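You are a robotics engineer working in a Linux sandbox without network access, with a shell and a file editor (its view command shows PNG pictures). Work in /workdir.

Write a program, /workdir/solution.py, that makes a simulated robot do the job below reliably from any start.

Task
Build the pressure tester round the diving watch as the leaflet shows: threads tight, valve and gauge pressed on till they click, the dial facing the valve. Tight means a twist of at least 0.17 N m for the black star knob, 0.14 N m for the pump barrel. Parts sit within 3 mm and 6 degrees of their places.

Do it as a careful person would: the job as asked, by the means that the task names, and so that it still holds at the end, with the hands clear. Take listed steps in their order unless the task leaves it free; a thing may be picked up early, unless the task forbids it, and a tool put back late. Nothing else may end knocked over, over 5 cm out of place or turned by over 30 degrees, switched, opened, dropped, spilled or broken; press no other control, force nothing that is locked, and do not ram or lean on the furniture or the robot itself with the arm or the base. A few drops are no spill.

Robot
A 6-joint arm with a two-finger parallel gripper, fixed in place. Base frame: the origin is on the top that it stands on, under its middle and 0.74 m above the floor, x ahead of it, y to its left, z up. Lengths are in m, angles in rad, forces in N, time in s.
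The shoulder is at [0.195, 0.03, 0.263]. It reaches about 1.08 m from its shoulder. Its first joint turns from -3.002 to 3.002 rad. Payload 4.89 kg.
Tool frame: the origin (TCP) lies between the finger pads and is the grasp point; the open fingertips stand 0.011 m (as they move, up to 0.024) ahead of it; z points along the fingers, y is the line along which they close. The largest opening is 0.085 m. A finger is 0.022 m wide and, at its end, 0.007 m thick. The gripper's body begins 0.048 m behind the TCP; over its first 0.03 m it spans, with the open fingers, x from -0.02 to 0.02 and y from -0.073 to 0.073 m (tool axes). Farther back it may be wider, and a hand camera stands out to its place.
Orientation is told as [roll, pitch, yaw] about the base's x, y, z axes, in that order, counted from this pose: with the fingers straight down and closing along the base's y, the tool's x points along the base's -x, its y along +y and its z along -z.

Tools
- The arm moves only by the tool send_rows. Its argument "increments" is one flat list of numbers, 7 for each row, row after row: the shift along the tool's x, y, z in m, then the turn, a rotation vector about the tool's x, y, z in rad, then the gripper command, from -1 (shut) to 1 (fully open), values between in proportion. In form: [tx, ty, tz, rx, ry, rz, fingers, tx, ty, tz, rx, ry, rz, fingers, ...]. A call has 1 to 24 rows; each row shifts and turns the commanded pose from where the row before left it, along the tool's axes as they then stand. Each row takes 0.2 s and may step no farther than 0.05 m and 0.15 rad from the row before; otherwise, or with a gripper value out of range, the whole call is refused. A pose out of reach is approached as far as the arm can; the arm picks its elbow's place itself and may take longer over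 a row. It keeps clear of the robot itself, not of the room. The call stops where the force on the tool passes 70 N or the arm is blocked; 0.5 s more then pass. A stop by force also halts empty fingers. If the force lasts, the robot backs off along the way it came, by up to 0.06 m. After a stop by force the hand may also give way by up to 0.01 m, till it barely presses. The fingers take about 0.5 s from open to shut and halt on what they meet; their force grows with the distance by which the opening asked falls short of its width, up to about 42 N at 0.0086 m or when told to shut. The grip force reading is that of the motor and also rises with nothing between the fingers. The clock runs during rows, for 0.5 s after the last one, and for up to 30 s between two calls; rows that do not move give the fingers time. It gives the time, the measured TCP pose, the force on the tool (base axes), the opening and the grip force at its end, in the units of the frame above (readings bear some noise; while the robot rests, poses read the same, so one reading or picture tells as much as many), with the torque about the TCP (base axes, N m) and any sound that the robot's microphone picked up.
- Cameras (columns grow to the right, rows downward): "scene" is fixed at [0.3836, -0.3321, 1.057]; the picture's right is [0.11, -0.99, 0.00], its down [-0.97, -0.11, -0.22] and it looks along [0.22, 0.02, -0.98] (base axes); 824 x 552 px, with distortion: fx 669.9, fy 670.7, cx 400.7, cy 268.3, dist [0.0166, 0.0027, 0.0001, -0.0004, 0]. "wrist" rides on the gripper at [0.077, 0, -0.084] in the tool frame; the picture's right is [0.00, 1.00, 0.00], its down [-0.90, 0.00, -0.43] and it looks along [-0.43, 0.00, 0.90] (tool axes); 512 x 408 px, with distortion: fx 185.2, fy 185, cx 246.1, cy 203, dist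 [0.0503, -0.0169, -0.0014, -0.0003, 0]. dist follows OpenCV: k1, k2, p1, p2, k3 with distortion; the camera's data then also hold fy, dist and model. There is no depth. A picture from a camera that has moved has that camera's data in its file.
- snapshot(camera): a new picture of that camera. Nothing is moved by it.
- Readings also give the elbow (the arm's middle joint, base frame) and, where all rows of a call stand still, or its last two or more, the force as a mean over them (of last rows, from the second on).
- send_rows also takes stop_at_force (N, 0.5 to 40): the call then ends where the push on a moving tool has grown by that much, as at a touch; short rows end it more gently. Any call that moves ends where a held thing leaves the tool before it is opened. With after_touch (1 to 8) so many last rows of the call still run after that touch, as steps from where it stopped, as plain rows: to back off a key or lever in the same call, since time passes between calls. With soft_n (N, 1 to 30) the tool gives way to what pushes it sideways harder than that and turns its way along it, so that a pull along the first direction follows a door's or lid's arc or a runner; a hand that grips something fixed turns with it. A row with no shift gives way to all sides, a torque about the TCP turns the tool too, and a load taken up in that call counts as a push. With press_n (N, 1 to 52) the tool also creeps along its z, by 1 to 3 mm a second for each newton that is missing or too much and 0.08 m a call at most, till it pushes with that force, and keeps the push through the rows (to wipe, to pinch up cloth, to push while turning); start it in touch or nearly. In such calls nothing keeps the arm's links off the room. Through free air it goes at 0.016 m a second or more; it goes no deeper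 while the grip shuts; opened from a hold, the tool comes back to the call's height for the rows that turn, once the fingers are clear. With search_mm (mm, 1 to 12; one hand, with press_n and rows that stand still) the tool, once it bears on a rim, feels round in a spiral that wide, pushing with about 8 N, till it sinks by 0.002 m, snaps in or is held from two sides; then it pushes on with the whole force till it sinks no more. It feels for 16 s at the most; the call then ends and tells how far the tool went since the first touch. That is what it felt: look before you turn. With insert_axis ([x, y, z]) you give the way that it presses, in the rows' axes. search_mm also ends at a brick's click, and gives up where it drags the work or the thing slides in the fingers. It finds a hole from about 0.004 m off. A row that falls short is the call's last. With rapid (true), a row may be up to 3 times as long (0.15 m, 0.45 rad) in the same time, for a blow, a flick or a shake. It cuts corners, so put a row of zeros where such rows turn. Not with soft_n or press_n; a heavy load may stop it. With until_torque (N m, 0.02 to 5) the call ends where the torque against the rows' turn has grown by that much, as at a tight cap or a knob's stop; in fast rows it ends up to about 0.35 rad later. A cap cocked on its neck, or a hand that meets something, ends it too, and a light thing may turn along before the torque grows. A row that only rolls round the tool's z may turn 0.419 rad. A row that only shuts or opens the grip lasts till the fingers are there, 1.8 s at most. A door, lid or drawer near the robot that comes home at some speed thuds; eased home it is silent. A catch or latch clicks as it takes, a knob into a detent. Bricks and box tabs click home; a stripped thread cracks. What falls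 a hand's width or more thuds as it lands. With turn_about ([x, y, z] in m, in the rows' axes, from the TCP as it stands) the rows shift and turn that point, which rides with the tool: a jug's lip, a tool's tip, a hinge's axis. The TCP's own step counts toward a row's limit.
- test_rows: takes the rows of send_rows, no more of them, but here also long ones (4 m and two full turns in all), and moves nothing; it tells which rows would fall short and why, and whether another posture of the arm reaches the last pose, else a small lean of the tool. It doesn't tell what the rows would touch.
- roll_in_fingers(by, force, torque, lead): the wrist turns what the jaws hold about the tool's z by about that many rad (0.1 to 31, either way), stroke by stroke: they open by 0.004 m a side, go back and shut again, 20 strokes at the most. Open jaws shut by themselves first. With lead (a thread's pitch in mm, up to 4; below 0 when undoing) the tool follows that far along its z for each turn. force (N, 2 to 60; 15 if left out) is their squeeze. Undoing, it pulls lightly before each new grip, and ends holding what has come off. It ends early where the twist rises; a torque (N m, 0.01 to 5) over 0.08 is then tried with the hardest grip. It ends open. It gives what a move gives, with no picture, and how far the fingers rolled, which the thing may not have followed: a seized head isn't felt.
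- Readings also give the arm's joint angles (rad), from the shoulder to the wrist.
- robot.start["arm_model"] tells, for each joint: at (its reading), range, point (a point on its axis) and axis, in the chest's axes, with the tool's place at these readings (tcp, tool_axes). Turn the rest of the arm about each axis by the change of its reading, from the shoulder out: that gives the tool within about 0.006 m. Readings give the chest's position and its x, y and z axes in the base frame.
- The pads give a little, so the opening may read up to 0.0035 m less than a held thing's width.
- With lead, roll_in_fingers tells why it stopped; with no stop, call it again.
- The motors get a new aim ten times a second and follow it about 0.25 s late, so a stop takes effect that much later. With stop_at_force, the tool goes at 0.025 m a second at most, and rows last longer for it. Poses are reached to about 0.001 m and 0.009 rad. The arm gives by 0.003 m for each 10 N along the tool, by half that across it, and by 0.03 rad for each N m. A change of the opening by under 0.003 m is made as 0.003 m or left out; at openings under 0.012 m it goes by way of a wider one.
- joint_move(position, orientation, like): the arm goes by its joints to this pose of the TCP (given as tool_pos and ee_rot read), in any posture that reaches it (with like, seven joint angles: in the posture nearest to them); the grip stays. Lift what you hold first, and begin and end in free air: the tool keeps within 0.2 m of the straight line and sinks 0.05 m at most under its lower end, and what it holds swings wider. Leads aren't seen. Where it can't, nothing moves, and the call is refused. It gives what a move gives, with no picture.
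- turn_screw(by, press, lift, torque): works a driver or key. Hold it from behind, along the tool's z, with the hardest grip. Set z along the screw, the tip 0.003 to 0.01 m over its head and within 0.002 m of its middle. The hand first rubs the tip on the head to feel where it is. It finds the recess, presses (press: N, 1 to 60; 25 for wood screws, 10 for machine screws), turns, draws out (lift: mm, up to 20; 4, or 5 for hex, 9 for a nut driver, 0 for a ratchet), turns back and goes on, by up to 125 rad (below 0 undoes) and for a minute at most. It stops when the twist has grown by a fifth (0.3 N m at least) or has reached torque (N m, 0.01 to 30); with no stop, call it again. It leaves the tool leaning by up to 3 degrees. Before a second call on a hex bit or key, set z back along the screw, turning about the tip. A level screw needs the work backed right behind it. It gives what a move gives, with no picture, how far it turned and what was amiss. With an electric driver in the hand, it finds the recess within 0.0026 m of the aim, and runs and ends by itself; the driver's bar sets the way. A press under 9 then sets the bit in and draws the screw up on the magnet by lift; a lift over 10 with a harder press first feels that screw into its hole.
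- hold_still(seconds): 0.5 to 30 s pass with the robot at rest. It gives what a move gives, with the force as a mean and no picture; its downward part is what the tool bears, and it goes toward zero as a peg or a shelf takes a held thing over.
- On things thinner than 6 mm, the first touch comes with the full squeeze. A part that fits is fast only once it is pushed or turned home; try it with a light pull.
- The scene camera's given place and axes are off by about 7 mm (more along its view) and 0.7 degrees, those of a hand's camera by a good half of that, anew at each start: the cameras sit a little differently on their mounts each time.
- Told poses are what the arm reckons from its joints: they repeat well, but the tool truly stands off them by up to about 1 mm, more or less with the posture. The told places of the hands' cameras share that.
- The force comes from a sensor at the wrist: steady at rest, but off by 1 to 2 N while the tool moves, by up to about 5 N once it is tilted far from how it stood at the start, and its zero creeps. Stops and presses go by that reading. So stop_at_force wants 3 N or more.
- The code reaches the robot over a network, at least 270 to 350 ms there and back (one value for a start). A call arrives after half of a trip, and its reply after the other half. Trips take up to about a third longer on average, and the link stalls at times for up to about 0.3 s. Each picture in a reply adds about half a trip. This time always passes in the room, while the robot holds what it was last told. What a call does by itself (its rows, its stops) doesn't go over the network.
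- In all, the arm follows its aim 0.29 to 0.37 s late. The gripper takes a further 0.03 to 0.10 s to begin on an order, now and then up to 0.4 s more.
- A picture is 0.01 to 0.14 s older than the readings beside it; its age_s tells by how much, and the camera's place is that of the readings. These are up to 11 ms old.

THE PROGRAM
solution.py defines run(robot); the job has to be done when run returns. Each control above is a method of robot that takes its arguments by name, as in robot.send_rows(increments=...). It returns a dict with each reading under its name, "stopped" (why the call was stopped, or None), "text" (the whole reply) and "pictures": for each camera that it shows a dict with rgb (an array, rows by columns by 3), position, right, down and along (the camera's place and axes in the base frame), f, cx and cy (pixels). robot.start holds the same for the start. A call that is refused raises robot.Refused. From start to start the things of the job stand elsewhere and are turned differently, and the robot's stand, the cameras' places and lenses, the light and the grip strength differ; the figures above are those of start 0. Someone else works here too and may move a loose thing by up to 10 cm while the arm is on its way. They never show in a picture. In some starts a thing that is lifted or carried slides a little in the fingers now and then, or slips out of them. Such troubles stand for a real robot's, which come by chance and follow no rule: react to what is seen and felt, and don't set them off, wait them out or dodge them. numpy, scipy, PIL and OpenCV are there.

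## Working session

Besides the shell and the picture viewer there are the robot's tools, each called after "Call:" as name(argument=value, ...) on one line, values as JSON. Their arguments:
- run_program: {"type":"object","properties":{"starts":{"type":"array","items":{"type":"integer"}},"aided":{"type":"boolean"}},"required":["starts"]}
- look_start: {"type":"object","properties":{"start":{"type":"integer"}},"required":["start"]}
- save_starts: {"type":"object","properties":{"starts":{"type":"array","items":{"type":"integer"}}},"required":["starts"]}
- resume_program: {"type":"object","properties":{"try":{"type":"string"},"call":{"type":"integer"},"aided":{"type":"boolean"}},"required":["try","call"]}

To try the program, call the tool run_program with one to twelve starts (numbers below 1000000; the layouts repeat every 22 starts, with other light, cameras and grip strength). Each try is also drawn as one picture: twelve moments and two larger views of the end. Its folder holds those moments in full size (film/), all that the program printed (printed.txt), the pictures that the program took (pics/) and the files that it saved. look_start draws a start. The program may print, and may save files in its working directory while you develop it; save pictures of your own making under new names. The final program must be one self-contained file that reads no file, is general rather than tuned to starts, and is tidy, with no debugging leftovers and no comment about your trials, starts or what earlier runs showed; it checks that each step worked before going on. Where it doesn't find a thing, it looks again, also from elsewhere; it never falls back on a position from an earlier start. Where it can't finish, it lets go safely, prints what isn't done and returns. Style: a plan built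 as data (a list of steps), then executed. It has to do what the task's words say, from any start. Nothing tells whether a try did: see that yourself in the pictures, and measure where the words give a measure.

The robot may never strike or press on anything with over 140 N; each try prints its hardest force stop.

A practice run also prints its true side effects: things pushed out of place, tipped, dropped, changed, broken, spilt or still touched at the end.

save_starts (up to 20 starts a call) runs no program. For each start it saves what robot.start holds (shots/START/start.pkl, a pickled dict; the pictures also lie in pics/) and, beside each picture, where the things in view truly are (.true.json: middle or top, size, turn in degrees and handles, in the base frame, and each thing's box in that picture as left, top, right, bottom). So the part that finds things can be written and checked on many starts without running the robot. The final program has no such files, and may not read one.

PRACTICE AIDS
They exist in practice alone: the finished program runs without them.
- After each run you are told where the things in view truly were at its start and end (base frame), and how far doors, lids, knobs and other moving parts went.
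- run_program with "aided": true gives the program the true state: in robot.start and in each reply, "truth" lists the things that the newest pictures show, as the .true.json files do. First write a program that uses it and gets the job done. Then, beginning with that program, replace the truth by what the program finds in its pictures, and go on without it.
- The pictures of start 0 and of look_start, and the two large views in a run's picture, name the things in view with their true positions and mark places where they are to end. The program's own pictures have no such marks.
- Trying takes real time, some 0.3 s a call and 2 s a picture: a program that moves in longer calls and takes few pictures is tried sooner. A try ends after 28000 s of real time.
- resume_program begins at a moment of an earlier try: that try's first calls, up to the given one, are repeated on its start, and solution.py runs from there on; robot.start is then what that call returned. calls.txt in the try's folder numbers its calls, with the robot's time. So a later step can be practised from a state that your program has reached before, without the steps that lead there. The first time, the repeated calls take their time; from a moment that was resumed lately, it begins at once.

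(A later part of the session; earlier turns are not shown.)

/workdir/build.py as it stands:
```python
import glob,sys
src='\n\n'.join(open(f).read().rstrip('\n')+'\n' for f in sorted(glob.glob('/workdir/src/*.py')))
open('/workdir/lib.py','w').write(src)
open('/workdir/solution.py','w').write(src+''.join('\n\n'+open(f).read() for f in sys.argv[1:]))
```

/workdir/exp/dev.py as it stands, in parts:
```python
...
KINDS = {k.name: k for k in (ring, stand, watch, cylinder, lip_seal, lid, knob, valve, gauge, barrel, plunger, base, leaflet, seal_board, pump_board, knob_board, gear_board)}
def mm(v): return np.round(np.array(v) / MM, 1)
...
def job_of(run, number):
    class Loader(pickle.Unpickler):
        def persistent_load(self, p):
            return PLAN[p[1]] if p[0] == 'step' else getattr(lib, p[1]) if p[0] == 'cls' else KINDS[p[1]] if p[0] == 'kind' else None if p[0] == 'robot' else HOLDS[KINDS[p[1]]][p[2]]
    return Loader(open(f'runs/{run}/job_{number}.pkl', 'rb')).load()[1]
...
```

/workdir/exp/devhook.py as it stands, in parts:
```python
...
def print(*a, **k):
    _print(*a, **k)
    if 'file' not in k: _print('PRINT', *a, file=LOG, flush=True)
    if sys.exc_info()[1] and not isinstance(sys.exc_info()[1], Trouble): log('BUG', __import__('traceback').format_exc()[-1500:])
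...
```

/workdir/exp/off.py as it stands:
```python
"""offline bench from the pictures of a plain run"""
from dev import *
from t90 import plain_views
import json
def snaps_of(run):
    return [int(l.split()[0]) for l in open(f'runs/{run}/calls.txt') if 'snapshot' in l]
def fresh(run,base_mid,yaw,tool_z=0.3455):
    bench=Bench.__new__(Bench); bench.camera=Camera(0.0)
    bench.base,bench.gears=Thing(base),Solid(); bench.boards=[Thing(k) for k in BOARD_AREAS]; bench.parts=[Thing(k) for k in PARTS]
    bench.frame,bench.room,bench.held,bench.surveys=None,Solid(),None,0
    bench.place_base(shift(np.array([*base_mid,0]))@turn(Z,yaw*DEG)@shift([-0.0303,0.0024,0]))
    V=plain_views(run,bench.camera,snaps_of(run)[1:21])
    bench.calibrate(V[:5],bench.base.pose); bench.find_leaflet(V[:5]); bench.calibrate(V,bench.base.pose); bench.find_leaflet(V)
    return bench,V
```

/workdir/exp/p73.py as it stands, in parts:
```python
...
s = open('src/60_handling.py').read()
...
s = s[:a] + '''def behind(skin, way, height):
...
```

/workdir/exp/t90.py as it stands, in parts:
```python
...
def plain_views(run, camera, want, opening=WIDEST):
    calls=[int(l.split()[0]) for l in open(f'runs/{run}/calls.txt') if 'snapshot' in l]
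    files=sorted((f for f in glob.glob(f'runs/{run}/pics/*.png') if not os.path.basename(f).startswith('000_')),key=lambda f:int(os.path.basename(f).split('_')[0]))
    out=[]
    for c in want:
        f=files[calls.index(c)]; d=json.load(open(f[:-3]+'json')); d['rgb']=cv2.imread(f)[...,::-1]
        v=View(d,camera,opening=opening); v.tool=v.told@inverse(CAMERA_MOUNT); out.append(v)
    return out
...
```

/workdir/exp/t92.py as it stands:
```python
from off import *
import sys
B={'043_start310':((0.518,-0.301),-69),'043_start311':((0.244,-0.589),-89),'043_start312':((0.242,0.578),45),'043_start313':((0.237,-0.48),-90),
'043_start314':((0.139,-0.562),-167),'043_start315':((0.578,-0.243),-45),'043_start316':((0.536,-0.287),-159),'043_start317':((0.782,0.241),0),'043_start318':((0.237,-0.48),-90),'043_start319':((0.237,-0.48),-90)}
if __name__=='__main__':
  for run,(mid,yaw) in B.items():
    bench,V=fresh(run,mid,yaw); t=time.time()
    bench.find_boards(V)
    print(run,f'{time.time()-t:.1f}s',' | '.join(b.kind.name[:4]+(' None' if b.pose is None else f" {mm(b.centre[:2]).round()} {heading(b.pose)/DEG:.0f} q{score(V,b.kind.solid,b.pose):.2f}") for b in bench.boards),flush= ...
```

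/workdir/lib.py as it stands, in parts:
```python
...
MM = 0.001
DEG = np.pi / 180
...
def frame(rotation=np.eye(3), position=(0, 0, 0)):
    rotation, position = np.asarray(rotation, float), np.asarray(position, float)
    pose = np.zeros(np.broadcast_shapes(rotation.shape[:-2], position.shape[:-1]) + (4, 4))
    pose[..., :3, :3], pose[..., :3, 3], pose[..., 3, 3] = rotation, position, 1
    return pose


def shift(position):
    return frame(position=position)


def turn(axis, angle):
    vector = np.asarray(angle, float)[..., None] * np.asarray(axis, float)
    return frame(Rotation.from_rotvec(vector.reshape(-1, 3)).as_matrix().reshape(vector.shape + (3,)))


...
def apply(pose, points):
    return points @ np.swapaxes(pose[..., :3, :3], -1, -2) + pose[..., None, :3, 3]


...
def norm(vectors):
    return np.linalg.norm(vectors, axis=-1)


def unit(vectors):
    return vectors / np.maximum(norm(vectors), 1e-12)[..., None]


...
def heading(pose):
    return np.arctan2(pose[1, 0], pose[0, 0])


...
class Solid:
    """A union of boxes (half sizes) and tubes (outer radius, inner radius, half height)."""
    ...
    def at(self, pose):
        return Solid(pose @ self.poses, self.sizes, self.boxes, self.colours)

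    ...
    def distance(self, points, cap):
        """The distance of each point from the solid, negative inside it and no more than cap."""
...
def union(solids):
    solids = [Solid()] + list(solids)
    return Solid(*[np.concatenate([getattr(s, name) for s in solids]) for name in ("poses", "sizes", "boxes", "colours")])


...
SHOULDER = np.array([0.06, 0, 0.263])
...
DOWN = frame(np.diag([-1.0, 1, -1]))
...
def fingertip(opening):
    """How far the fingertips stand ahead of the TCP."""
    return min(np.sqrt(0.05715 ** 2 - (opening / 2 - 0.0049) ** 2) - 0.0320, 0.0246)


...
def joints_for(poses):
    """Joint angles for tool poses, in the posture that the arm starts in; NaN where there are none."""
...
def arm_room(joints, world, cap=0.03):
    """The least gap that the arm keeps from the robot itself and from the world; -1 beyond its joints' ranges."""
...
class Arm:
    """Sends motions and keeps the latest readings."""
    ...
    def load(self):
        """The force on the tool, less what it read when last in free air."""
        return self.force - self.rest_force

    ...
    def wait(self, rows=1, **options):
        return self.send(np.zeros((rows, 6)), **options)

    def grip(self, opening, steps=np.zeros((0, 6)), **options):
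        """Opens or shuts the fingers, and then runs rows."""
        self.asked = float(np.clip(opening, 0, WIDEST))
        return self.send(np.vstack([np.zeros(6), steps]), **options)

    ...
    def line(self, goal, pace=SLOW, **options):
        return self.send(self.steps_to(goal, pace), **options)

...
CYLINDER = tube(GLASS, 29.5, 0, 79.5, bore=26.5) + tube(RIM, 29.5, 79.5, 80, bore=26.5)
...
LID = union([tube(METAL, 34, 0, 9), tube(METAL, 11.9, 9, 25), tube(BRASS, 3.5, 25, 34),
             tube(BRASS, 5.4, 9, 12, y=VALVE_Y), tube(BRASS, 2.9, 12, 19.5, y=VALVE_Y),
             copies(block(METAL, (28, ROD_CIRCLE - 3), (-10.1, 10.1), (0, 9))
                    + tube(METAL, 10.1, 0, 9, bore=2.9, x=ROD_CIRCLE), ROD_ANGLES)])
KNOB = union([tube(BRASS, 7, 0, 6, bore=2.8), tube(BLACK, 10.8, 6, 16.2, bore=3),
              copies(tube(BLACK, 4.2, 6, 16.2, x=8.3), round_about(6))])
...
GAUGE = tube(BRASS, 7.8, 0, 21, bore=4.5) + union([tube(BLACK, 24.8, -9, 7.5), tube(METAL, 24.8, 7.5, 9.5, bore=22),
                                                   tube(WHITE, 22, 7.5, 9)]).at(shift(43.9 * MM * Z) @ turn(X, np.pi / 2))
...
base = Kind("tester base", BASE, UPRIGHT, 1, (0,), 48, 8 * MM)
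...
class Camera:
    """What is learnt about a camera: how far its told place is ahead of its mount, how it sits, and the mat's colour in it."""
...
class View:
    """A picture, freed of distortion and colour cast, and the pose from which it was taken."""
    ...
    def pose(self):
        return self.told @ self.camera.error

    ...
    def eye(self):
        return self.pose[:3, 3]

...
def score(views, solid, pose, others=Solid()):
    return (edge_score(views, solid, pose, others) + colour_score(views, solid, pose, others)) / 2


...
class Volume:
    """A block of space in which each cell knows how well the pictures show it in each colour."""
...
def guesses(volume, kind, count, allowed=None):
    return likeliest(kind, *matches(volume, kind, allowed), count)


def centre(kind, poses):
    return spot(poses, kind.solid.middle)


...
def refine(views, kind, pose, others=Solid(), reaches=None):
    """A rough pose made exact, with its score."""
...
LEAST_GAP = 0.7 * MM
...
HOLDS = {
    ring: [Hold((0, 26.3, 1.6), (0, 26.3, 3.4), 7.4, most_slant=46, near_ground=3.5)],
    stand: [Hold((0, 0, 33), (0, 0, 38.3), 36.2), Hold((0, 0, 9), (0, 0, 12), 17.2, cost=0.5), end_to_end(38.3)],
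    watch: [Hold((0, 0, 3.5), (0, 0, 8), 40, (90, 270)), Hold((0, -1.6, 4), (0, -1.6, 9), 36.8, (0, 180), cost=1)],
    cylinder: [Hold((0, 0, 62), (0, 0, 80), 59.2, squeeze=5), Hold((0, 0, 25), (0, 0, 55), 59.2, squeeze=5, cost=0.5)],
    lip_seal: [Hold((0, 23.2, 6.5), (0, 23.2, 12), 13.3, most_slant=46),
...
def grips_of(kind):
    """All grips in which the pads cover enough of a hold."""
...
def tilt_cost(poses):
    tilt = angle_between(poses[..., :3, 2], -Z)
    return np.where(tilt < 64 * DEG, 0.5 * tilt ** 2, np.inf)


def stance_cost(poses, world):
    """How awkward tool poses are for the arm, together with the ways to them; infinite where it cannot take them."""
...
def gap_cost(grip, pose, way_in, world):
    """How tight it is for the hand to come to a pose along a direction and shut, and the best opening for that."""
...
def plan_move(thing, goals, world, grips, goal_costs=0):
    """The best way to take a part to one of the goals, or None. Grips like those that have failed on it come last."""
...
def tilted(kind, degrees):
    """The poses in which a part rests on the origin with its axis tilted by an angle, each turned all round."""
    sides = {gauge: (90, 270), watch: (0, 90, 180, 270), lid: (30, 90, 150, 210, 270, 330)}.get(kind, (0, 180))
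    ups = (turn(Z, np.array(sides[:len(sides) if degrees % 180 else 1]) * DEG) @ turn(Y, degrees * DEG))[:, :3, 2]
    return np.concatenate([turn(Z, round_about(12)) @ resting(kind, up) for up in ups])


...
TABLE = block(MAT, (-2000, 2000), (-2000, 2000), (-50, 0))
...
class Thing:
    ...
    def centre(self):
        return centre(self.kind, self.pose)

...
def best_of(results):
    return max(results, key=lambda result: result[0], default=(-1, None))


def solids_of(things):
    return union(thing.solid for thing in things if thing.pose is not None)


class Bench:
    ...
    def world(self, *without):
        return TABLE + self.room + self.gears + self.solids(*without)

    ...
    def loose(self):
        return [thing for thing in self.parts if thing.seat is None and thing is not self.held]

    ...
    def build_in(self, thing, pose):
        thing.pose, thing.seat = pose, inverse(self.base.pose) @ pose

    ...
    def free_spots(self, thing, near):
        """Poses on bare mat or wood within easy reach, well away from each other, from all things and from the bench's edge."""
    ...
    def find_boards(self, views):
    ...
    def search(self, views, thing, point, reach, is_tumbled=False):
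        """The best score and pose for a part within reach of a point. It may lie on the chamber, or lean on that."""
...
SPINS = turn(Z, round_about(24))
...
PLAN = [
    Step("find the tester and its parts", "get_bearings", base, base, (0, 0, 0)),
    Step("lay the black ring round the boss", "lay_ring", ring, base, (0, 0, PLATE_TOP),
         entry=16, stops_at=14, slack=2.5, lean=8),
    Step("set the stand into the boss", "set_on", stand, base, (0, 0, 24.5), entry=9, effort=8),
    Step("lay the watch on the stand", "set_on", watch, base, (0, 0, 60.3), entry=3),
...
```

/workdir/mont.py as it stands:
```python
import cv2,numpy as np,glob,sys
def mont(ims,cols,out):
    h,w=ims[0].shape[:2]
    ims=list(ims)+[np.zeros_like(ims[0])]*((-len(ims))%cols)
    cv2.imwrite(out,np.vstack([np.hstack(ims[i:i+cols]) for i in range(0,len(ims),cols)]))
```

```bash
cd /workdir && cat > exp/t93.py <<'E'
from off import *
def base_from_scene(run):
    f=sorted(glob.glob(f'runs/{run}/pics/*_scene.png'))[-1] if 0 else sorted((f for f in glob.glob(f'runs/{run}/pics/*_scene.png')),key=lambda f:int(os.path.basename(f).split('_')[0]))
    best=(-1,None)
    for g in f[:3]:
        d=json.load(open(g[:-3]+'json')); d['rgb']=cv2.imread(g)[...,::-1]; view=View(d,Camera())
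        volume = Volume([view], np.eye(4), (-0.3, -1.2, 0.002), (1.3, 1, 0.04), base.grain)
        best=best_of([best]+[refine([view], base, pose) for pose in guesses(volume, base, 4)])
    return centre(base,best[1])[:2],heading(best[1])/DEG
for run in [f'034_start{s}' for s in range(300,310)]+['033_start154','033_start155','033_start167','029_start144','029_start146','029_start147','029_start148','029_start149','029_start150','030_start151','030_start152','030_start153']:
  try:
    bench,V=fresh(run,*base_from_scene(run)); bench.find_boards(V)
    print(run,' | '.join(b.kind.name[:4]+(' None' if b.pose is None else f" q{score(V,b.kind.solid,b.pose):.2f}") for b in bench.boards),flush=True)
  except Exception as e: print(run,'ERR',repr(e)[:80])
E
timeout 560 python3 exp/t93.py > v/t93.txt 2>&1 &
cat > exp/t94.py <<'E'
from off import *
from t92 import B
run='043_start317'
bench,V=fresh(run,*B[run]); bench.find_boards(V)
seats={}
parts=list(bench.parts)
for step in PLAN[1:]:
    if step.action in('lay_ring','set_on','screw_on','press_on') and step.kind not in (barrel,plunger):
        t=next(t for t in parts if t.kind is step.kind); parts.remove(t)
        bench.build_in(t,bench.base.pose@(shift(Z*0.113) if step.host is lid else np.eye(4))@step.seat)
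b,p=parts
p.pose=shift((0.923,0.276,0.008))
for name,calls,pt in (('start',[961,963,965],(1.029,0.343,0.02)),('slipped',[995,998,993],(0.97,0.40,0.02)),('shoved',[1019,1021,1023,1025],(0.998,0.403,0.02))):
    W=plain_views(run,bench.camera,[c for c in calls]); b.pose=None
    q,b.pose=bench.search(W,b,np.array(pt),0.05); print(name,q,mm(b.centre),b.pose[:3,2])
    pickle.dump(b.pose,open(f'v/barrel_{name}.pkl','wb'))
class S(pickle.Pickler):
    def persistent_id(self,o): return o.name if isinstance(o,Kind) else None
S(open('v/bench317.pkl','wb')).dump(bench)
E
python3 exp/t94.py; wait; cat v/t93.txt
```

```text
034_start300 seal q0.67 | pump q0.72 | knob q0.64 | gear q0.62
034_start301 seal q0.78 | pump q0.71 | knob q0.73 | gear q0.63
034_start302 seal q0.72 | pump q0.64 | knob q0.77 | gear q0.63
034_start303 seal q0.63 | pump q0.55 | knob q0.62 | gear q0.60
034_start304 seal q0.67 | pump q0.59 | knob q0.65 | gear q0.64
034_start305 seal q0.75 | pump q0.72 | knob q0.70 | gear q0.62
034_start306 seal q0.73 | pump q0.80 | knob q0.62 | gear q0.74
034_start307 seal q0.66 | pump q0.81 | knob q0.71 | gear q0.70
034_start308 seal q0.73 | pump q0.69 | knob q0.81 | gear q0.63
034_start309 seal q0.75 | pump q0.70 | knob q0.66 | gear q0.71
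033_start154 seal q0.76 | pump q0.67 | knob q0.81 | gear q0.67
033_start155 seal q0.69 | pump q0.63 | knob q0.59 | gear q0.59
033_start167 seal q0.80 | pump q0.76 | knob q0.73 | gear q0.70
029_start144 seal q0.69 | pump q0.73 | knob q0.82 | gear q0.68
029_start146 seal q0.70 | pump q0.76 | knob q0.67 | gear q0.68
029_start147 seal q0.78 | pump q0.67 | knob q0.68 | gear q0.61
029_start148 seal q0.74 | pump q0.71 | knob q0.83 | gear q0.73
029_start149 seal q0.68 | pump q0.77 | knob q0.69 | gear q0.66
029_start150 seal q0.71 | pump q0.78 | knob q0.79 | gear q0.64
030_start151 seal q0.55 | pump q0.59 | knob q0.56 | gear q0.48
030_start152 seal q0.72 | pump q0.78 | knob q0.57 | gear q0.71
030_start153 seal q0.65 | pump q0.82 | knob q0.71 | gear q0.71Traceback (most recent call last):
  File "/workdir/exp/t94.py", line 14, in <module>
    W=plain_views(run,bench.camera,[c for c in calls]); b.pose=None
  File "/workdir/exp/t90.py", line 8, in plain_views
    f=files[calls.index(c)]; d=json.load(open(f[:-3]+'json')); d['rgb']=cv2.imread(f)[...,::-1]
            ~~~~~~~~~~~^^^
ValueError: 961 is not in list
```

```bash
cd /workdir && sed -i "s/\[961,963,965\]/[960,963,965]/; s/\[1019,1021,1023,1025\]/[1021,1023,1025]/" exp/t94.py && python3 exp/t94.py && cat > exp/t95.py <<'E'
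from off import *
class L(pickle.Unpickler):
    def persistent_load(self,n): return KINDS[n]
def bench317(): return L(open('v/bench317.pkl','rb')).load()
if __name__=='__main__':
  bench=bench317(); b=next(t for t in bench.parts if t.kind is barrel)
  print('joints at the stuck pose',joints_for(frame(Rotation.from_euler('xyz',[0.011,0.354,-2.087]).as_matrix(),[0.9744,0.3692,0.1368])@DOWN))
  for name in ('start','slipped','shoved'):
    b.pose=pickle.load(open(f'v/barrel_{name}.pkl','rb')); world=bench.world(b)
    t=time.time(); spots=bench.free_spots(b,b.centre); print(name,[mm(s[:3,3]).round() for s in spots])
    for deg in (0,90,70,110,180):
        m=plan_move(b,spots[0]@tilted(barrel,deg),world,grips_of(barrel))
        print('  ',deg,m and (round(m.cost,2),HOLDS[barrel].index(m.grip.hold),m.grip.lean/DEG,mm(m.grip.pose[:3,3])),round(time.time()-t,1))
    opts=[(g,tt@g.pose) for g in grips_of(barrel) for tt in g.turns]; poses=b.pose@np.array([o for _,o in opts])
    ok=np.flatnonzero(np.isfinite(tilt_cost(poses))); print('  options',len(opts),'tilt ok',len(ok))
    J=joints_for(poses[ok]); r=arm_room(J,world); print('  reach ok',np.sum(r>-1),'room ok',np.sum(r>0.008))
    ok=ok[r>0.008]; sc=stance_cost(poses[ok],world); print('  stance ok',np.isfinite(sc).sum()); ok=ok[np.isfinite(sc)]
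    tips = np.array([(0.011, opts[i][0].width / 2 + 0.004, fingertip(opts[i][0].width)) for i in ok]).reshape(-1, 1, 3)
    corners = apply(poses[ok], tips * [(1, 1, 1), (1, -1, 1), (-1, 1, 1), (-1, -1, 1)]); ok=ok[world.distance(corners, 0.003).min(1) > LEAST_GAP]; print('  tips ok',len(ok))
    sel=ok[np.random.default_rng(0).permutation(len(ok))[:300]]
    g=[gap_cost(opts[i][0],poses[i],poses[i,:3,2],world)[0] for i in sel]; print('  gap ok',np.isfinite(g).sum(),'of',len(sel),Counter((HOLDS[barrel].index(opts[i][0].hold),round(opts[i][0].lean/DEG)) for i,c in zip(sel,g) if np.isfinite(c)))
E
python3 exp/t95.py
```

```text
start 0.8176140320812566 [1029.   342.4   20.9] [ 0.953 -0.302 -0.002]
slipped 0.7962382834491275 [972.6 403.4  20.5] [ 0.987 -0.158  0.007]
shoved 0.8177896857916106 [992.9 402.8  20.5] [ 0.992 -0.129  0.011]
joints at the stuck pose [[0.183 1.458 0.039 1.739 1.31  2.304]]
start [array([394., 384.,   0.]), array([554., 388.,   8.]), array([607., 219.,   8.]), array([395., 294.,   0.])]
   0 None 0.6
   90 (np.float64(2.77), 2, np.float64(-90.0), array([-22.1,   0. ,   4. ])) 1.1
   70 (np.float64(2.83), 2, np.float64(-90.0), array([-22.1,   0. ,   4. ])) 1.6
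   110 (np.float64(2.83), 2, np.float64(-90.0), array([-22.1,   0. ,   4. ])) 2.2
   180 None 2.6
  options 140976 tilt ok 29570
  reach ok 5356 room ok 150
  stance ok 150
  tips ok 12
  gap ok 4 of 12 Counter({(2, -90): 2, (2, 90): 2})
slipped [array([394., 384.,   0.]), array([554., 388.,   8.]), array([395., 294.,   0.]), array([607., 219.,   8.])]
   0 None 0.5
   90 None 1.0
   70 None 1.5
   110 None 2.1
   180 None 2.5
  options 140976 tilt ok 30046
  reach ok 8158 room ok 10
  stance ok 6
  tips ok 2
  gap ok 0 of 2 Counter()
shoved [array([394., 384.,   0.]), array([554., 388.,   8.]), array([395., 294.,   0.]), array([607., 219.,   8.])]
   0 None 0.4
   90 None 0.9
   70 None 1.4
   110 None 1.9
   180 None 2.4
  options 140976 tilt ok 30786
  reach ok 6546 room ok 0
  stance ok 0
  tips ok 0
  gap ok 0 of 0 Counter()
```

```bash
cd /workdir && cat > exp/t96.py <<'E'
from t95 import *
bench=bench317(); b=next(t for t in bench.parts if t.kind is barrel)
opts=[(g,tt@g.pose) for g in grips_of(barrel) for tt in g.turns]
for name in ('start','slipped','shoved'):
    b.pose=pickle.load(open(f'v/barrel_{name}.pkl','rb'))
    poses=b.pose@np.array([o for _,o in opts]); ok=np.flatnonzero(np.isfinite(tilt_cost(poses)))
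    J=joints_for(poses[ok]); r=arm_room(J,Solid()); J=J[r>0.008]; ok=ok[r>0.008]; print(name,len(J))
    built=bench.built()
    W={'table':TABLE,'room':bench.room,'gears':bench.gears,'base':bench.base.solid,'chamber':solids_of([t for t in built if t.kind not in (gauge,)]),'gauge':solids_of([t for t in built if t.kind is gauge]),'loose':solids_of([t for t in bench.loose() if t is not b])}
    print({k:int(np.sum(arm_room(J,w)>0.008)) for k,w in W.items()})
    for label,world in (('no gauge',bench.world(b,*[t for t in built if t.kind is gauge])),('bare base',bench.world(b,*built))):
        spots=bench.free_spots(b,b.centre)
        print('  ',label,int(np.sum(arm_room(J,world)>0.008)),[(deg,m and (round(m.cost,2),HOLDS[barrel].index(m.grip.hold),round(m.grip.lean/DEG))) for deg in (0,90) for m in [plan_move(b,spots[0]@tilted(barrel,deg),world,grips_of(barrel))]])
E
python3 exp/t96.py
```

```text
start 5356
{'table': 4074, 'room': 5320, 'gears': 5356, 'base': 496, 'chamber': 370, 'gauge': 986, 'loose': 5356}
   no gauge 304 [(0, None), (90, (np.float64(1.28), 1, -112))]
   bare base 496 [(0, None), (90, (np.float64(1.19), 1, -112))]
slipped 8158
{'table': 6481, 'room': 7696, 'gears': 8158, 'base': 925, 'chamber': 652, 'gauge': 1116, 'loose': 8158}
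   no gauge 626 [(0, None), (90, (np.float64(1.03), 1, -105))]
   bare base 828 [(0, None), (90, (np.float64(0.97), 1, -105))]
shoved 6546
{'table': 5096, 'room': 6314, 'gears': 6546, 'base': 432, 'chamber': 308, 'gauge': 788, 'loose': 6546}
   no gauge 308 [(0, None), (90, (np.float64(1.5), 1, -105))]
   bare base 432 [(0, None), (90, (np.float64(1.01), 1, -112))]
```

```bash
cd /workdir && cat > exp/t97.py <<'E'
from dev import *
seen={}
for f in sorted(glob.glob('runs/0[23]*/job_1.pkl'),reverse=True):
    run=f.split('/')[1]; s=int(run.split('start')[1])
    if s%22 in seen: continue
    try: job=job_of(run,1)
    except Exception as e: continue
    seen[s%22]=job
rows=[]
for L in sorted(seen):
    bench=seen[L].bench
    chamber=union([CYLINDER.at(shift(Z*0.027)),LID.at(shift(Z*0.113))]+[KNOB.at(p.seat) for p in PLAN[8:11]]).at(bench.base.pose)
    G=GAUGE.at(bench.base.pose@shift(Z*0.138)); now=TABLE+bench.room+bench.gears+bench.base.solid+chamber
    turns=(SPINS[:,None]@turn(Y,np.arange(5,60,10)*DEG)).reshape(-1,4,4)@DOWN
    def counts(p):
        J=joints_for(shift(p)@turns); return [int(np.sum(arm_room(J,w)>0.008)) for w in (now,now+G)]
    o=f'{L:2d} base {mm(bench.base.centre[:2]).round()} '
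    for k in (barrel,plunger):
        t=next(t for t in bench.parts if t.kind is k)
        if t.pose is not None: o+=f' {k.name[5:]} r{norm(t.centre[:2]-SHOULDER[:2]):.2f} {counts(t.centre)} low {counts(t.centre*(1,1,0)+Z*0.025)}'
    print(o)
    if L in (9,4,2,3):
        pts=[[counts(apply(bench.frame,np.array([x,y,0.025]))) for x in np.arange(-0.4,0.41,0.05)] for y in np.arange(-0.03,-0.5,-0.05)]
        pickle.dump(pts,open(f'v/map{L}.pkl','wb'))
        for r in pts: print('      ',' '.join(f'{a:3d}/{b:<3d}' for a,b in r))
E
python3 exp/t97.py
```

```text
 0 base [ 547. -338.]  barrel r0.88 [69, 61] low [69, 63] plunger r0.71 [113, 107] low [103, 97]
 1 base [ 236. -579.]  barrel r0.79 [89, 77] low [90, 78] plunger r1.00 [12, 2] low [9, 0]
 2 base [ 518. -301.]  barrel r0.87 [75, 73] low [78, 74] plunger r0.90 [65, 62] low [63, 58]
        99/99  103/103 113/113 116/115 115/112 111/107 105/97  100/91   92/80   92/80   88/84   82/79   78/75   68/64   46/40   24/14    7/0  
       101/101 110/110 125/125 123/121 121/117 119/113 115/106 116/100 110/84   98/77   92/80   86/81   85/81   77/74   59/56   34/28   13/0  
        92/92  109/109 120/120 125/123 123/118 126/119 122/113 123/106 122/75  108/67   99/74   95/86   90/85   87/84   76/74   43/39   22/13 
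        76/76  100/100 110/110 122/119 121/114 120/112 126/111 128/112 127/72  113/58  103/70   97/83   93/86   90/87   83/81   60/52   31/23 
        54/54   70/70   96/96  109/106 117/110 122/108 126/100 135/109 141/93  117/50  105/64   99/82   95/87   91/86   86/82   64/59   34/28 
        37/37   53/53   72/72   96/95  113/105 118/102 129/96  130/95  131/86  123/61  109/66  100/79   97/86   96/91   90/85   74/68   38/32 
        23/23   39/39   54/54   84/83  106/100 117/106 128/101 128/93  128/85  125/76  114/77  111/91  102/93  100/94   94/90   81/75   41/39 
        12/12   25/25   44/44   73/73  100/95  113/103 122/104 132/108 129/104 127/93  119/93  114/102 106/100 102/99   96/95   82/79   47/46 
         2/2    12/12   26/26   64/64  100/96  111/105 122/110 123/107 124/105 123/105 122/108 120/112 112/109 104/104 100/100  91/89   55/54 
         0/0     4/4    26/26   54/54   99/98  112/109 121/116 121/113 122/113 124/115 122/115 120/116 116/115 108/108 100/100  84/84   52/52 
 3 base [ 244. -588.]  barrel r0.94 [30, 19] low [31, 20] plunger r0.76 [93, 73] low [85, 56]
        90/90   98/98  110/110 110/108 107/102 106/98  103/91  102/84   98/61   86/53   72/57   68/59   62/57   47/42   25/12    7/2     0/0  
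        97/97  110/110 113/113 111/109 110/103 110/100 116/103 111/91  110/58   95/45   83/54   77/66   70/65   61/56   32/22   18/12    2/2  
        96/96  110/110 118/118 118/114 113/106 112/99  121/103 122/103 121/58  105/42   88/52   80/66   75/67   68/60   44/36   23/18    8/7  
        82/82  102/102 110/110 114/112 114/107 117/102 125/95  135/103 137/91  117/54   98/56   93/69   83/71   77/67   55/50   32/28   13/12 
        44/44   71/71   97/97  105/103 113/108 116/102 131/98  137/101 133/87  126/69  105/63   97/75   90/80   80/74   68/62   32/30   18/17 
        20/20   40/40   70/70   94/93   99/96  102/93  123/98  132/100 132/97  127/89  112/83  104/88   96/90   87/85   72/70   43/41   22/22 
         5/5    23/23   43/43   78/78   90/86   91/85  105/93  121/99  132/107 126/105 116/101 110/99  102/98   93/91   78/77   47/47   25/25 
         0/0     6/6    20/20   51/51   66/65   76/72   91/83  105/93  121/108 129/119 126/118 115/110 108/105  95/95   83/83   56/56   27/27 
         0/0     1/1    13/13   32/32   40/40   54/53   68/65   89/85  105/100 121/117 124/121 115/114 108/108  99/99   87/87   56/56   27/27 
         0/0     0/0     6/6    18/18   26/26   37/37   47/46   67/65   88/87  115/114 129/129 120/120 113/113 101/101  87/87   56/56   26/26 
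 4 base [243. 579.]  barrel r0.77 [112, 112] low [115, 115] plunger r1.01 [14, 8] low [13, 7]
        99/99  109/109 115/113 117/112 110/103 108/96  107/86   93/61   86/55   76/57   71/62   69/64   61/57   39/29   22/14    5/4     0/0  
       104/104 116/116 127/125 123/119 118/112 114/102 112/94  110/59   97/45   84/51   78/65   74/65   72/66   53/47   30/24   16/13    3/3  
       115/115 120/120 126/124 131/124 123/116 122/107 121/104 122/74  114/49   94/48   89/61   84/71   77/69   68/63   45/39   21/19    9/8  
       107/107 119/119 126/124 123/116 122/112 130/108 132/108 140/103 129/61  105/52   99/64   91/76   85/78   79/73   57/54   31/30   13/13 
        97/97  111/111 114/112 121/116 125/114 131/112 136/103 136/96  130/80  122/70  108/77  102/86   93/85   86/82   73/71   39/38   22/22 
        71/71   96/96  106/106 113/109 118/110 122/109 134/107 135/101 132/95  126/88  115/91  108/97  101/96   98/95   83/82   56/56   31/31 
        52/52   68/68   96/96  107/107 115/111 123/114 131/113 140/118 138/114 124/104 122/107 116/107 108/104  99/99   86/86   61/61   35/35 
        29/29   51/51   72/72   98/97  109/106 119/114 125/115 133/118 130/116 127/115 123/116 118/113 111/110 104/104  93/93   72/72   39/39 
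        14/14   33/33   61/61   90/90  108/108 118/116 124/121 129/125 129/123 129/123 127/124 123/121 117/117 108/108 100/100  79/79   43/43 
        10/10   31/31   53/53   84/84  106/106 118/118 128/126 133/130 132/130 136/135 134/133 130/130 122/122 114/114 101/101  83/83   44/44 
 5 base [ 238. -480.]  barrel r0.69 [99, 84] low [100, 87] plunger r0.76 [99, 96] low [92, 88]
 6 base [ 140. -561.]  barrel r0.69 [100, 57] low [107, 61] plunger r0.91 [63, 58] low [61, 54]
 7 base [ 578. -242.]  barrel r0.66 [120, 114] low [123, 117] plunger r0.90 [67, 63] low [63, 61]
 8 base [ 536. -286.]  barrel r0.79 [78, 68] low [80, 69] plunger r0.75 [112, 99] low [105, 94]
 9 base [781. 240.]  barrel r1.03 [0, 0] low [0, 0] plunger r0.91 [57, 38] low [48, 28]
        93/93  107/107 110/108 112/109 111/106 105/97   97/83   88/58   70/33   46/19   12/2     0/0     0/0     0/0     0/0     0/0     0/0  
       112/112 117/117 122/121 120/116 116/110 115/104 109/94   98/63   81/27   56/10   27/0     7/0     0/0     0/0     0/0     0/0     0/0  
       124/124 129/129 129/127 133/129 123/115 122/103 117/97  108/81   97/31   63/10   42/9    13/3     1/0     0/0     0/0     0/0     0/0  
       128/128 140/140 133/131 128/125 127/116 130/109 130/99  127/90  113/44   75/22   55/23   25/13    5/4     0/0     0/0     0/0     0/0  
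       124/124 133/133 133/132 128/124 127/116 131/110 136/101 128/83  112/63   91/38   67/35   41/29   15/12    5/5     0/0     0/0     0/0  
       119/119 131/131 139/138 137/134 133/124 130/118 136/111 130/97  119/84   98/63   76/54   54/44   23/22   10/10    0/0     0/0     0/0  
       114/114 125/125 130/130 131/130 128/124 128/119 133/116 129/107 121/98  100/82   84/72   66/57   29/28   14/14    3/3     0/0     0/0  
       112/112 125/125 130/130 131/131 129/127 129/124 131/122 131/116 119/106 104/94   88/83   71/67   32/32   17/17    4/4     0/0     0/0  
       105/105 123/123 130/130 134/134 133/132 137/136 134/131 131/127 120/114 106/102  93/91   76/75   40/40   21/21    6/6     0/0     0/0  
       107/107 124/124 131/131 135/135 136/136 135/135 134/132 132/130 122/121 111/110  97/97   82/82   51/51   24/24    5/5     0/0     0/0  
10 base [ 236. -481.]  barrel r0.61 [93, 43] low [99, 46] plunger r0.85 [95, 93] low [92, 89]
11 base [ 237. -480.]  barrel r0.65 [120, 117] low [122, 118] plunger r0.66 [101, 77] low [93, 65]
12 base [ 246. -467.]  barrel r0.68 [123, 123] low [124, 124] plunger r0.82 [105, 104] low [101, 101]
13 base [ 237. -581.]  barrel r0.98 [16, 3] low [18, 5] plunger r0.93 [50, 44] low [53, 46]
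14 base [ 236. -480.]  barrel r0.55 [115, 43] low [119, 51] plunger r0.83 [98, 96] low [92, 90]
15 base [ 238. -481.]  barrel r0.88 [82, 78] low [85, 80] plunger r0.69 [115, 103] low [107, 96]
16 base [ 577. -245.]  barrel r0.96 [25, 17] low [27, 18] plunger r0.82 [83, 78] low [77, 74]
17 base [ 507. -172.]  barrel r0.59 [92, 44] low [95, 49] plunger r0.60 [100, 66] low [91, 50]
18 base [ 203. -575.]  barrel r0.63 [97, 89] low [104, 96] plunger r0.95 [34, 27] low [32, 22]
19 base [ 590. -250.]  barrel r0.85 [78, 72] low [79, 72] plunger r0.59 [133, 120] low [124, 90]
20 base [ 238. -430.]  barrel r0.73 [101, 98] low [104, 99] plunger r0.67 [113, 105] low [103, 93]
21 base [ 238. -480.]  barrel r0.57 [113, 47] low [118, 59] plunger r0.61 [105, 79] low [93, 51]
```

```bash
cd /workdir && cat > exp/e12.py <<'E'
def run(robot):
    arm = Arm(robot)
    def show(t): print(t, np.round(arm.pose[:3, 3] / MM, 1), np.round(arm.force, 1), arm.reply['torque'], arm.joints[2], str(arm.reply['stopped'])[:50])
    show('start')
    if arm.joints[2] < 0.15:
        way = unit(Z + unit((SHOULDER - arm.pose[:3, 3]) * (1, 1, 0)))
        for k in range(3):
            arm.line(shift(way * 0.01) @ arm.pose, 0.015); show('in')
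        return
    arm.asked = 0.0254 - 0.009
    start = arm.pose
    arm.wait(2); show('rest')
    print(arm.line(shift(Z * 0.012) @ start, 0.004, stop_at_force=8)); show('12 mm at 8 N')
    arm.wait(2); show('rest')
    arm.line(start); show('back')
    for h in (2, 4, 6):
        arm.line(shift(Z * h * MM) @ start, MM); show(f'up {h}')
    arm.line(start); show('back')
E
python3 build.py exp/e12.py; python3 - <<'E'
import re,glob,collections,numpy as np
W=collections.defaultdict(list)
for f in glob.glob('/workdir/runs/03[0-3]*/log.txt')+glob.glob('/workdir/runs/029*/log.txt'):
    L=open(f).read().split('\n'); kind=None; F=[]
    for i,l in enumerate(L):
        if l.startswith('located'): kind=l.split()[1]
        m=re.search(r' F \[ *(\S+) +(\S+) +(\S+) *\]',l)
        if l.startswith('TAKE'): F=[]
        if m:
            F.append(float(m[3]))
            if "'stop_at_force': 8}" in l and len(F)>5: W[kind].append(F[-1]-F[0+1])
for k,v in W.items(): print(k,len(v),np.percentile(v,[0,5,50,95,100]).round(1))
E
```

```text
ring 40 [-1.6 -0.9 -0.3  0.7  5. ]
stand 68 [-1.4 -1.1  0.   6.6  9.3]
watch 38 [-1.9 -1.7 -0.8  0.   0.5]
cylinder 29 [-2.  -1.9 -0.9 -0.2  0.2]
seal 54 [-1.3 -1.2 -0.5  0.3  0.8]
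lid 26 [-2.3 -2.2 -1.7 -1.  -1. ]
knob 89 [-1.3 -1.  -0.2  0.4  1.2]
valve 61 [-1.4 -1.1 -0.5  0.3  0.6]
gauge 37 [-2.  -1.8 -1.  -0.2  0.2]
barrel 54 [-3.3 -2.6 -2.  -1.2 -0.2]
plunger 26 [-1.1 -1.  -0.5 -0.1 -0.1]
```

Call:
resume_program(try="043_start314", call=1138)

```text
start 314: the program ran to its end; ended at 2397 s after 8 calls; force stops 0; side effects: pt barrel is still touched; picture: runs/046_start314/film.png
truly, at the start (base frame, m): tester base middle [0.139, -0.562, 0.067], turned -167.0 degrees; black seal ring middle [0.126, -0.294, 0.019], turned -83.0 degrees; watch stand middle [0.317, -0.279, 0.028], turned -67.0 degrees; diving watch middle [0.326, -0.497, 0.009], turned -168.0 degrees; clear cylinder middle [0.341, -0.416, 0.048], turned -97.0 degrees; orange lip seal middle [0.146, -0.424, 0.014], turned 31.0 degrees; chamber lid middle [0.285, -0.771, 0.032], turned -85.0 degrees; pump plunger middle [0.294, -0.877, 0.053], turned 156.0 degrees; black star knob middle [0.429, -0.584, 0.008], turned 87.0 degrees; black star knob middle [0.389, -0.516, 0.016], turned 127.0 degrees; black star knob middle [0.291, -0.61, 0.008], turned -81.0 degrees; pressure gauge middle [0.425, -0.682, 0.013], turned -3.0 degrees; red bleed valve middle [0.472, -0.799, 0.007], turned -33.0 degrees; pump barrel middle [0.156, -0.682, 0.012], turned 90.0 degrees; pump board middle [0.266, -0.796, 0.022], turned -90.0 degrees; knob board middle [0.37, -0.58, 0.004], turned -90.0 degrees
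truly, at the end (base frame, m): tester base middle [0.138, -0.561, 0.067], turned -167.0 degrees; black seal ring middle [0.167, -0.557, 0.024], turned 44.0 degrees; clear cylinder middle [0.168, -0.556, 0.067], turned -139.0 degrees; chamber lid middle [0.17, -0.568, 0.13], turned -167.0 degrees; pump plunger middle [0.294, -0.877, 0.053], turned 156.0 degrees; black star knob middle [0.124, -0.543, 0.129], turned -13.0 degrees; black star knob middle [0.201, -0.525, 0.129], turned 159.0 degrees; black star knob middle [0.178, -0.601, 0.129], turned -60.0 degrees; pressure gauge middle [0.168, -0.557, 0.171], turned -167.0 degrees; red bleed valve middle [0.162, -0.531, 0.136], turned 133.0 degrees; pump barrel middle [0.072, -0.579, 0.076], turned 96.0 degrees; seal board middle [0.227, -0.337, 0.01], turned -83.0 degrees; pump board middle [0.266, -0.796, 0.022], turned -90.0 degrees; knob board middle [0.372, -0.581, 0.004], turned -91.0 degrees
start [  72.1 -579.6  133.8] [0.  0.9 1. ] [-0.08, -0.03, -0.02] 1.908 stopped in row 3: the force on the tool changed by
rest [  72.1 -579.6  133.8] [-0.1  0.8  0.7] [-0.13, -0.01, -0.01] 1.908 None
True
12 mm at 8 N [  72.1 -579.6  134.2] [-0.2  0.5 -1.6] [-0.05, -0.02, -0.03] 1.908 stopped in row 3: the force on the tool changed by
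rest [  72.2 -579.6  133.8] [-0.2  0.7 -1.3] [-0.07, 0.0, -0.03] 1.908 None
back [  72.2 -579.6  133.8] [-0.1  0.6 -1.4] [-0.05, 0.01, -0.03] 1.908 None
up 2 [  72.3 -579.4  136. ] [-0.3  0.6 -1.5] [-0.07, -0.03, -0.04] 1.908 None
up 4 [  72.2 -579.7  137.4] [-0.3  0.7 -1.8] [-0.08, -0.04, -0.04] 1.906 None
up 6 [  72.1 -579.8  140.1] [-0.1  0.6 -1.6] [-0.06, 0.0, -0.04] 1.904 None
back [  71.6 -579.1  133.9] [ 0.9  1.4 -1. ] [0.01, -0.02, -0.05] 1.909 None
```

Call:
resume_program(try="043_start317", call=1063)

```text
start 317: the program ran to its end; ended at 2312 s after 3 calls; force stops 0; side effects: none; picture: runs/047_start317/film.png
truly, at the start (base frame, m): tester base middle [0.782, 0.241, 0.067], turned 0.0 degrees; black seal ring middle [0.501, 0.21, 0.019], turned 0.0 degrees; watch stand middle [0.434, 0.398, 0.02], turned 133.0 degrees; diving watch middle [0.427, 0.251, 0.007], turned -74.0 degrees; clear cylinder middle [0.572, 0.415, 0.048], turned -31.0 degrees; orange lip seal middle [0.654, 0.084, 0.006], turned -180.0 degrees; chamber lid middle [1.065, 0.167, 0.024], turned -85.0 degrees; pump plunger middle [0.923, 0.276, 0.053], turned 21.0 degrees; black star knob middle [0.819, 0.11, 0.008], turned -71.0 degrees; black star knob middle [0.736, 0.435, 0.008], turned 175.0 degrees; black star knob middle [0.688, 0.435, 0.008], turned 97.0 degrees; pressure gauge middle [0.811, 0.046, 0.01], turned 103.0 degrees; red bleed valve middle [0.797, 0.33, 0.011], turned -120.0 degrees; pump barrel middle [1.029, 0.343, 0.021], turned 72.0 degrees; wiring chart middle [0.005, 0.449, 0.133], turned 0.0 degrees; seal board middle [0.556, 0.305, 0.01], turned 0.0 degrees
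truly, at the end (base frame, m): tester base middle [0.781, 0.242, 0.067], turned 0.0 degrees; black seal ring middle [0.751, 0.244, 0.024], turned 13.0 degrees; clear cylinder middle [0.751, 0.244, 0.067], turned 28.0 degrees; chamber lid middle [0.751, 0.256, 0.13], turned 0.0 degrees; pump plunger middle [0.923, 0.276, 0.053], turned 21.0 degrees; black star knob middle [0.751, 0.29, 0.129], turned 102.0 degrees; black star knob middle [0.711, 0.221, 0.129], turned -115.0 degrees; black star knob middle [0.79, 0.221, 0.129], turned 37.0 degrees; pressure gauge middle [0.751, 0.245, 0.171], turned 0.0 degrees; red bleed valve middle [0.751, 0.219, 0.136], turned 45.0 degrees; pump barrel middle [0.998, 0.403, 0.02], turned -96.0 degrees; pump board middle [1.018, 0.315, 0.022], turned -3.0 degrees; knob board middle [0.78, 0.37, 0.004], turned 0.0 degrees; escape wheel middle [1.198, 0.352, 0.029], turned 0.0 degrees; pressure tester leaflet middle [0.789, 0.58, 0.133], turned 1.0 degrees; fourth wheel middle [1.198, 0.288, 0.029], turned 0.0 degrees
start [974.4 369.2 136.8] [0.6 0.2 0.8] [-0.03, 0.09, 0.04] 0.021 None
in [970.3 367.5 144.4] [1.  0.9 1.5] [-0.18, 0.18, 0.02] 0.201 None
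in [964.1 365.5 151.2] [1.2 0.3 0.7] [-0.05, 0.22, 0.05] 0.312 None
in [957.3 362.6 158.7] [0.9 0.5 1.4] [-0.12, 0.16, 0.03] 0.403 None
```

```bash
cd /workdir && cat > exp/e12.py <<'E'
def run(robot):
    arm = Arm(robot)
    def show(t): print(t, np.round(arm.pose[:3, 3] / MM, 1), np.round(arm.force, 1), arm.reply['torque'], arm.opening, str(arm.reply['stopped'])[:250])
    show('start')
    arm.asked = 0.0254 - 0.009
    arm.rest_force = np.array([-0.1, 0.6, -1.6])
    arm.wait(3, press_n=10, search_mm=3, insert_axis=(-arm.pose[2, :3]).tolist()); show('felt')
    arm.line(arm.pose); show('eased')
    arm.line(shift(-Z * 0.01) @ arm.pose, MM, stop_at_force=5); show('lowered')
    start = arm.pose
    print(arm.line(shift(Z * 0.012) @ start, 0.004, stop_at_force=8)); show('12 mm at 8 N')
    arm.line(start); show('back')
    for h in (2, 4, 6, 12):
        arm.line(shift(Z * h * MM) @ start, MM); show(f'up {h}')
    arm.line(start, 0.002); show('back')
    arm.grip(0.0254 + 0.007); show('open')
    arm.line(shift(Z * 0.05) @ start); show('away')
E
python3 build.py exp/e12.py
```

```text
(no output)
```

Call:
resume_program(try="043_start314", call=1138)

```text
start 314: the program ran to its end; ended at 2423 s after 12 calls; force stops 0; side effects: none; picture: runs/048_start314/film.png
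truly, at the start (base frame, m): tester base middle [0.139, -0.562, 0.067], turned -167.0 degrees; black seal ring middle [0.126, -0.294, 0.019], turned -83.0 degrees; watch stand middle [0.317, -0.279, 0.028], turned -67.0 degrees; diving watch middle [0.326, -0.497, 0.009], turned -168.0 degrees; clear cylinder middle [0.341, -0.416, 0.048], turned -97.0 degrees; orange lip seal middle [0.146, -0.424, 0.014], turned 31.0 degrees; chamber lid middle [0.285, -0.771, 0.032], turned -85.0 degrees; pump plunger middle [0.294, -0.877, 0.053], turned 156.0 degrees; black star knob middle [0.429, -0.584, 0.008], turned 87.0 degrees; black star knob middle [0.389, -0.516, 0.016], turned 127.0 degrees; black star knob middle [0.291, -0.61, 0.008], turned -81.0 degrees; pressure gauge middle [0.425, -0.682, 0.013], turned -3.0 degrees; red bleed valve middle [0.472, -0.799, 0.007], turned -33.0 degrees; pump barrel middle [0.156, -0.682, 0.012], turned 90.0 degrees; pump board middle [0.266, -0.796, 0.022], turned -90.0 degrees; knob board middle [0.37, -0.58, 0.004], turned -90.0 degrees
truly, at the end (base frame, m): tester base middle [0.134, -0.563, 0.067], turned -166.0 degrees; black seal ring middle [0.164, -0.559, 0.024], turned 44.0 degrees; clear cylinder middle [0.164, -0.558, 0.067], turned -138.0 degrees; chamber lid middle [0.166, -0.57, 0.13], turned -167.0 degrees; pump plunger middle [0.294, -0.877, 0.053], turned 156.0 degrees; black star knob middle [0.12, -0.545, 0.129], turned -12.0 degrees; black star knob middle [0.197, -0.527, 0.129], turned 159.0 degrees; black star knob middle [0.175, -0.603, 0.129], turned -59.0 degrees; pressure gauge middle [0.164, -0.559, 0.171], turned -166.0 degrees; red bleed valve middle [0.158, -0.533, 0.136], turned 134.0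 degrees; pump barrel middle [0.069, -0.581, 0.076], turned 94.0 degrees; seal board middle [0.227, -0.337, 0.01], turned -83.0 degrees; pump board middle [0.266, -0.796, 0.022], turned -90.0 degrees; knob board middle [0.372, -0.581, 0.004], turned -91.0 degrees
start [  72.1 -579.6  133.8] [0.  0.9 1. ] [-0.08, -0.03, -0.02] 0.0264 stopped in row 3: the force on the tool changed by as much as was asked; the commanded pose now lies on the row's line, as far along as the tool got
felt [  72.2 -579.7  133. ] [-0.5  1.1  5.6] [-0.02, 0.0, -0.04] 0.026 None
eased [  72.2 -579.7  133. ] [-2.2  6.2  1.3] [-0.05, 0.01, -0.04] 0.026 None
lowered [  72.1 -579.6  133. ] [-0.5  1.4  0.5] [0.01, 0.01, -0.06] 0.026 stopped in row 3: the force on the tool changed by as much as was asked; the commanded pose now lies on the row's line, as far along as the tool got
True
12 mm at 8 N [  72.2 -580.   133. ] [-0.8  4.1 -3.5] [0.01, 0.0, -0.02] 0.026 stopped in row 3: the force on the tool changed by as much as was asked; the commanded pose now lies on the row's line, as far along as the tool got
back [  72.2 -579.9  133. ] [-0.6  2.1 -0.4] [0.07, -0.08, -0.02] 0.026 None
up 2 [  72.2 -579.8  133. ] [-1.8 -3.3 -5.8] [-0.12, -0.07, -0.08] 0.026 None
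up 4 [  72.6 -579.5  133.8] [  0.4  -0.1 -12.7] [-0.17, -0.02, -0.04] 0.026 None
up 6 [  72.8 -578.7  134.6] [  3.2   1.  -14.9] [-0.07, 0.02, -0.07] 0.026 None
up 12 [  72.3 -579.4  140. ] [  3.2   2.3 -16.2] [0.12, 0.17, -0.05] 0.0264 None
back [  68.3 -581.8  134. ] [-8.   1.5 -5.1] [-0.07, 0.0, -0.01] 0.026 None
open [  67.8 -581.9  133.5] [-0.1  1.  -0.6] [-0.08, -0.02, -0.03] 0.0324 None
away [  75.4 -577.9  184.1] [-0.3  0.5  0.1] [-0.04, -0.01, -0.04] 0.0328 None
```

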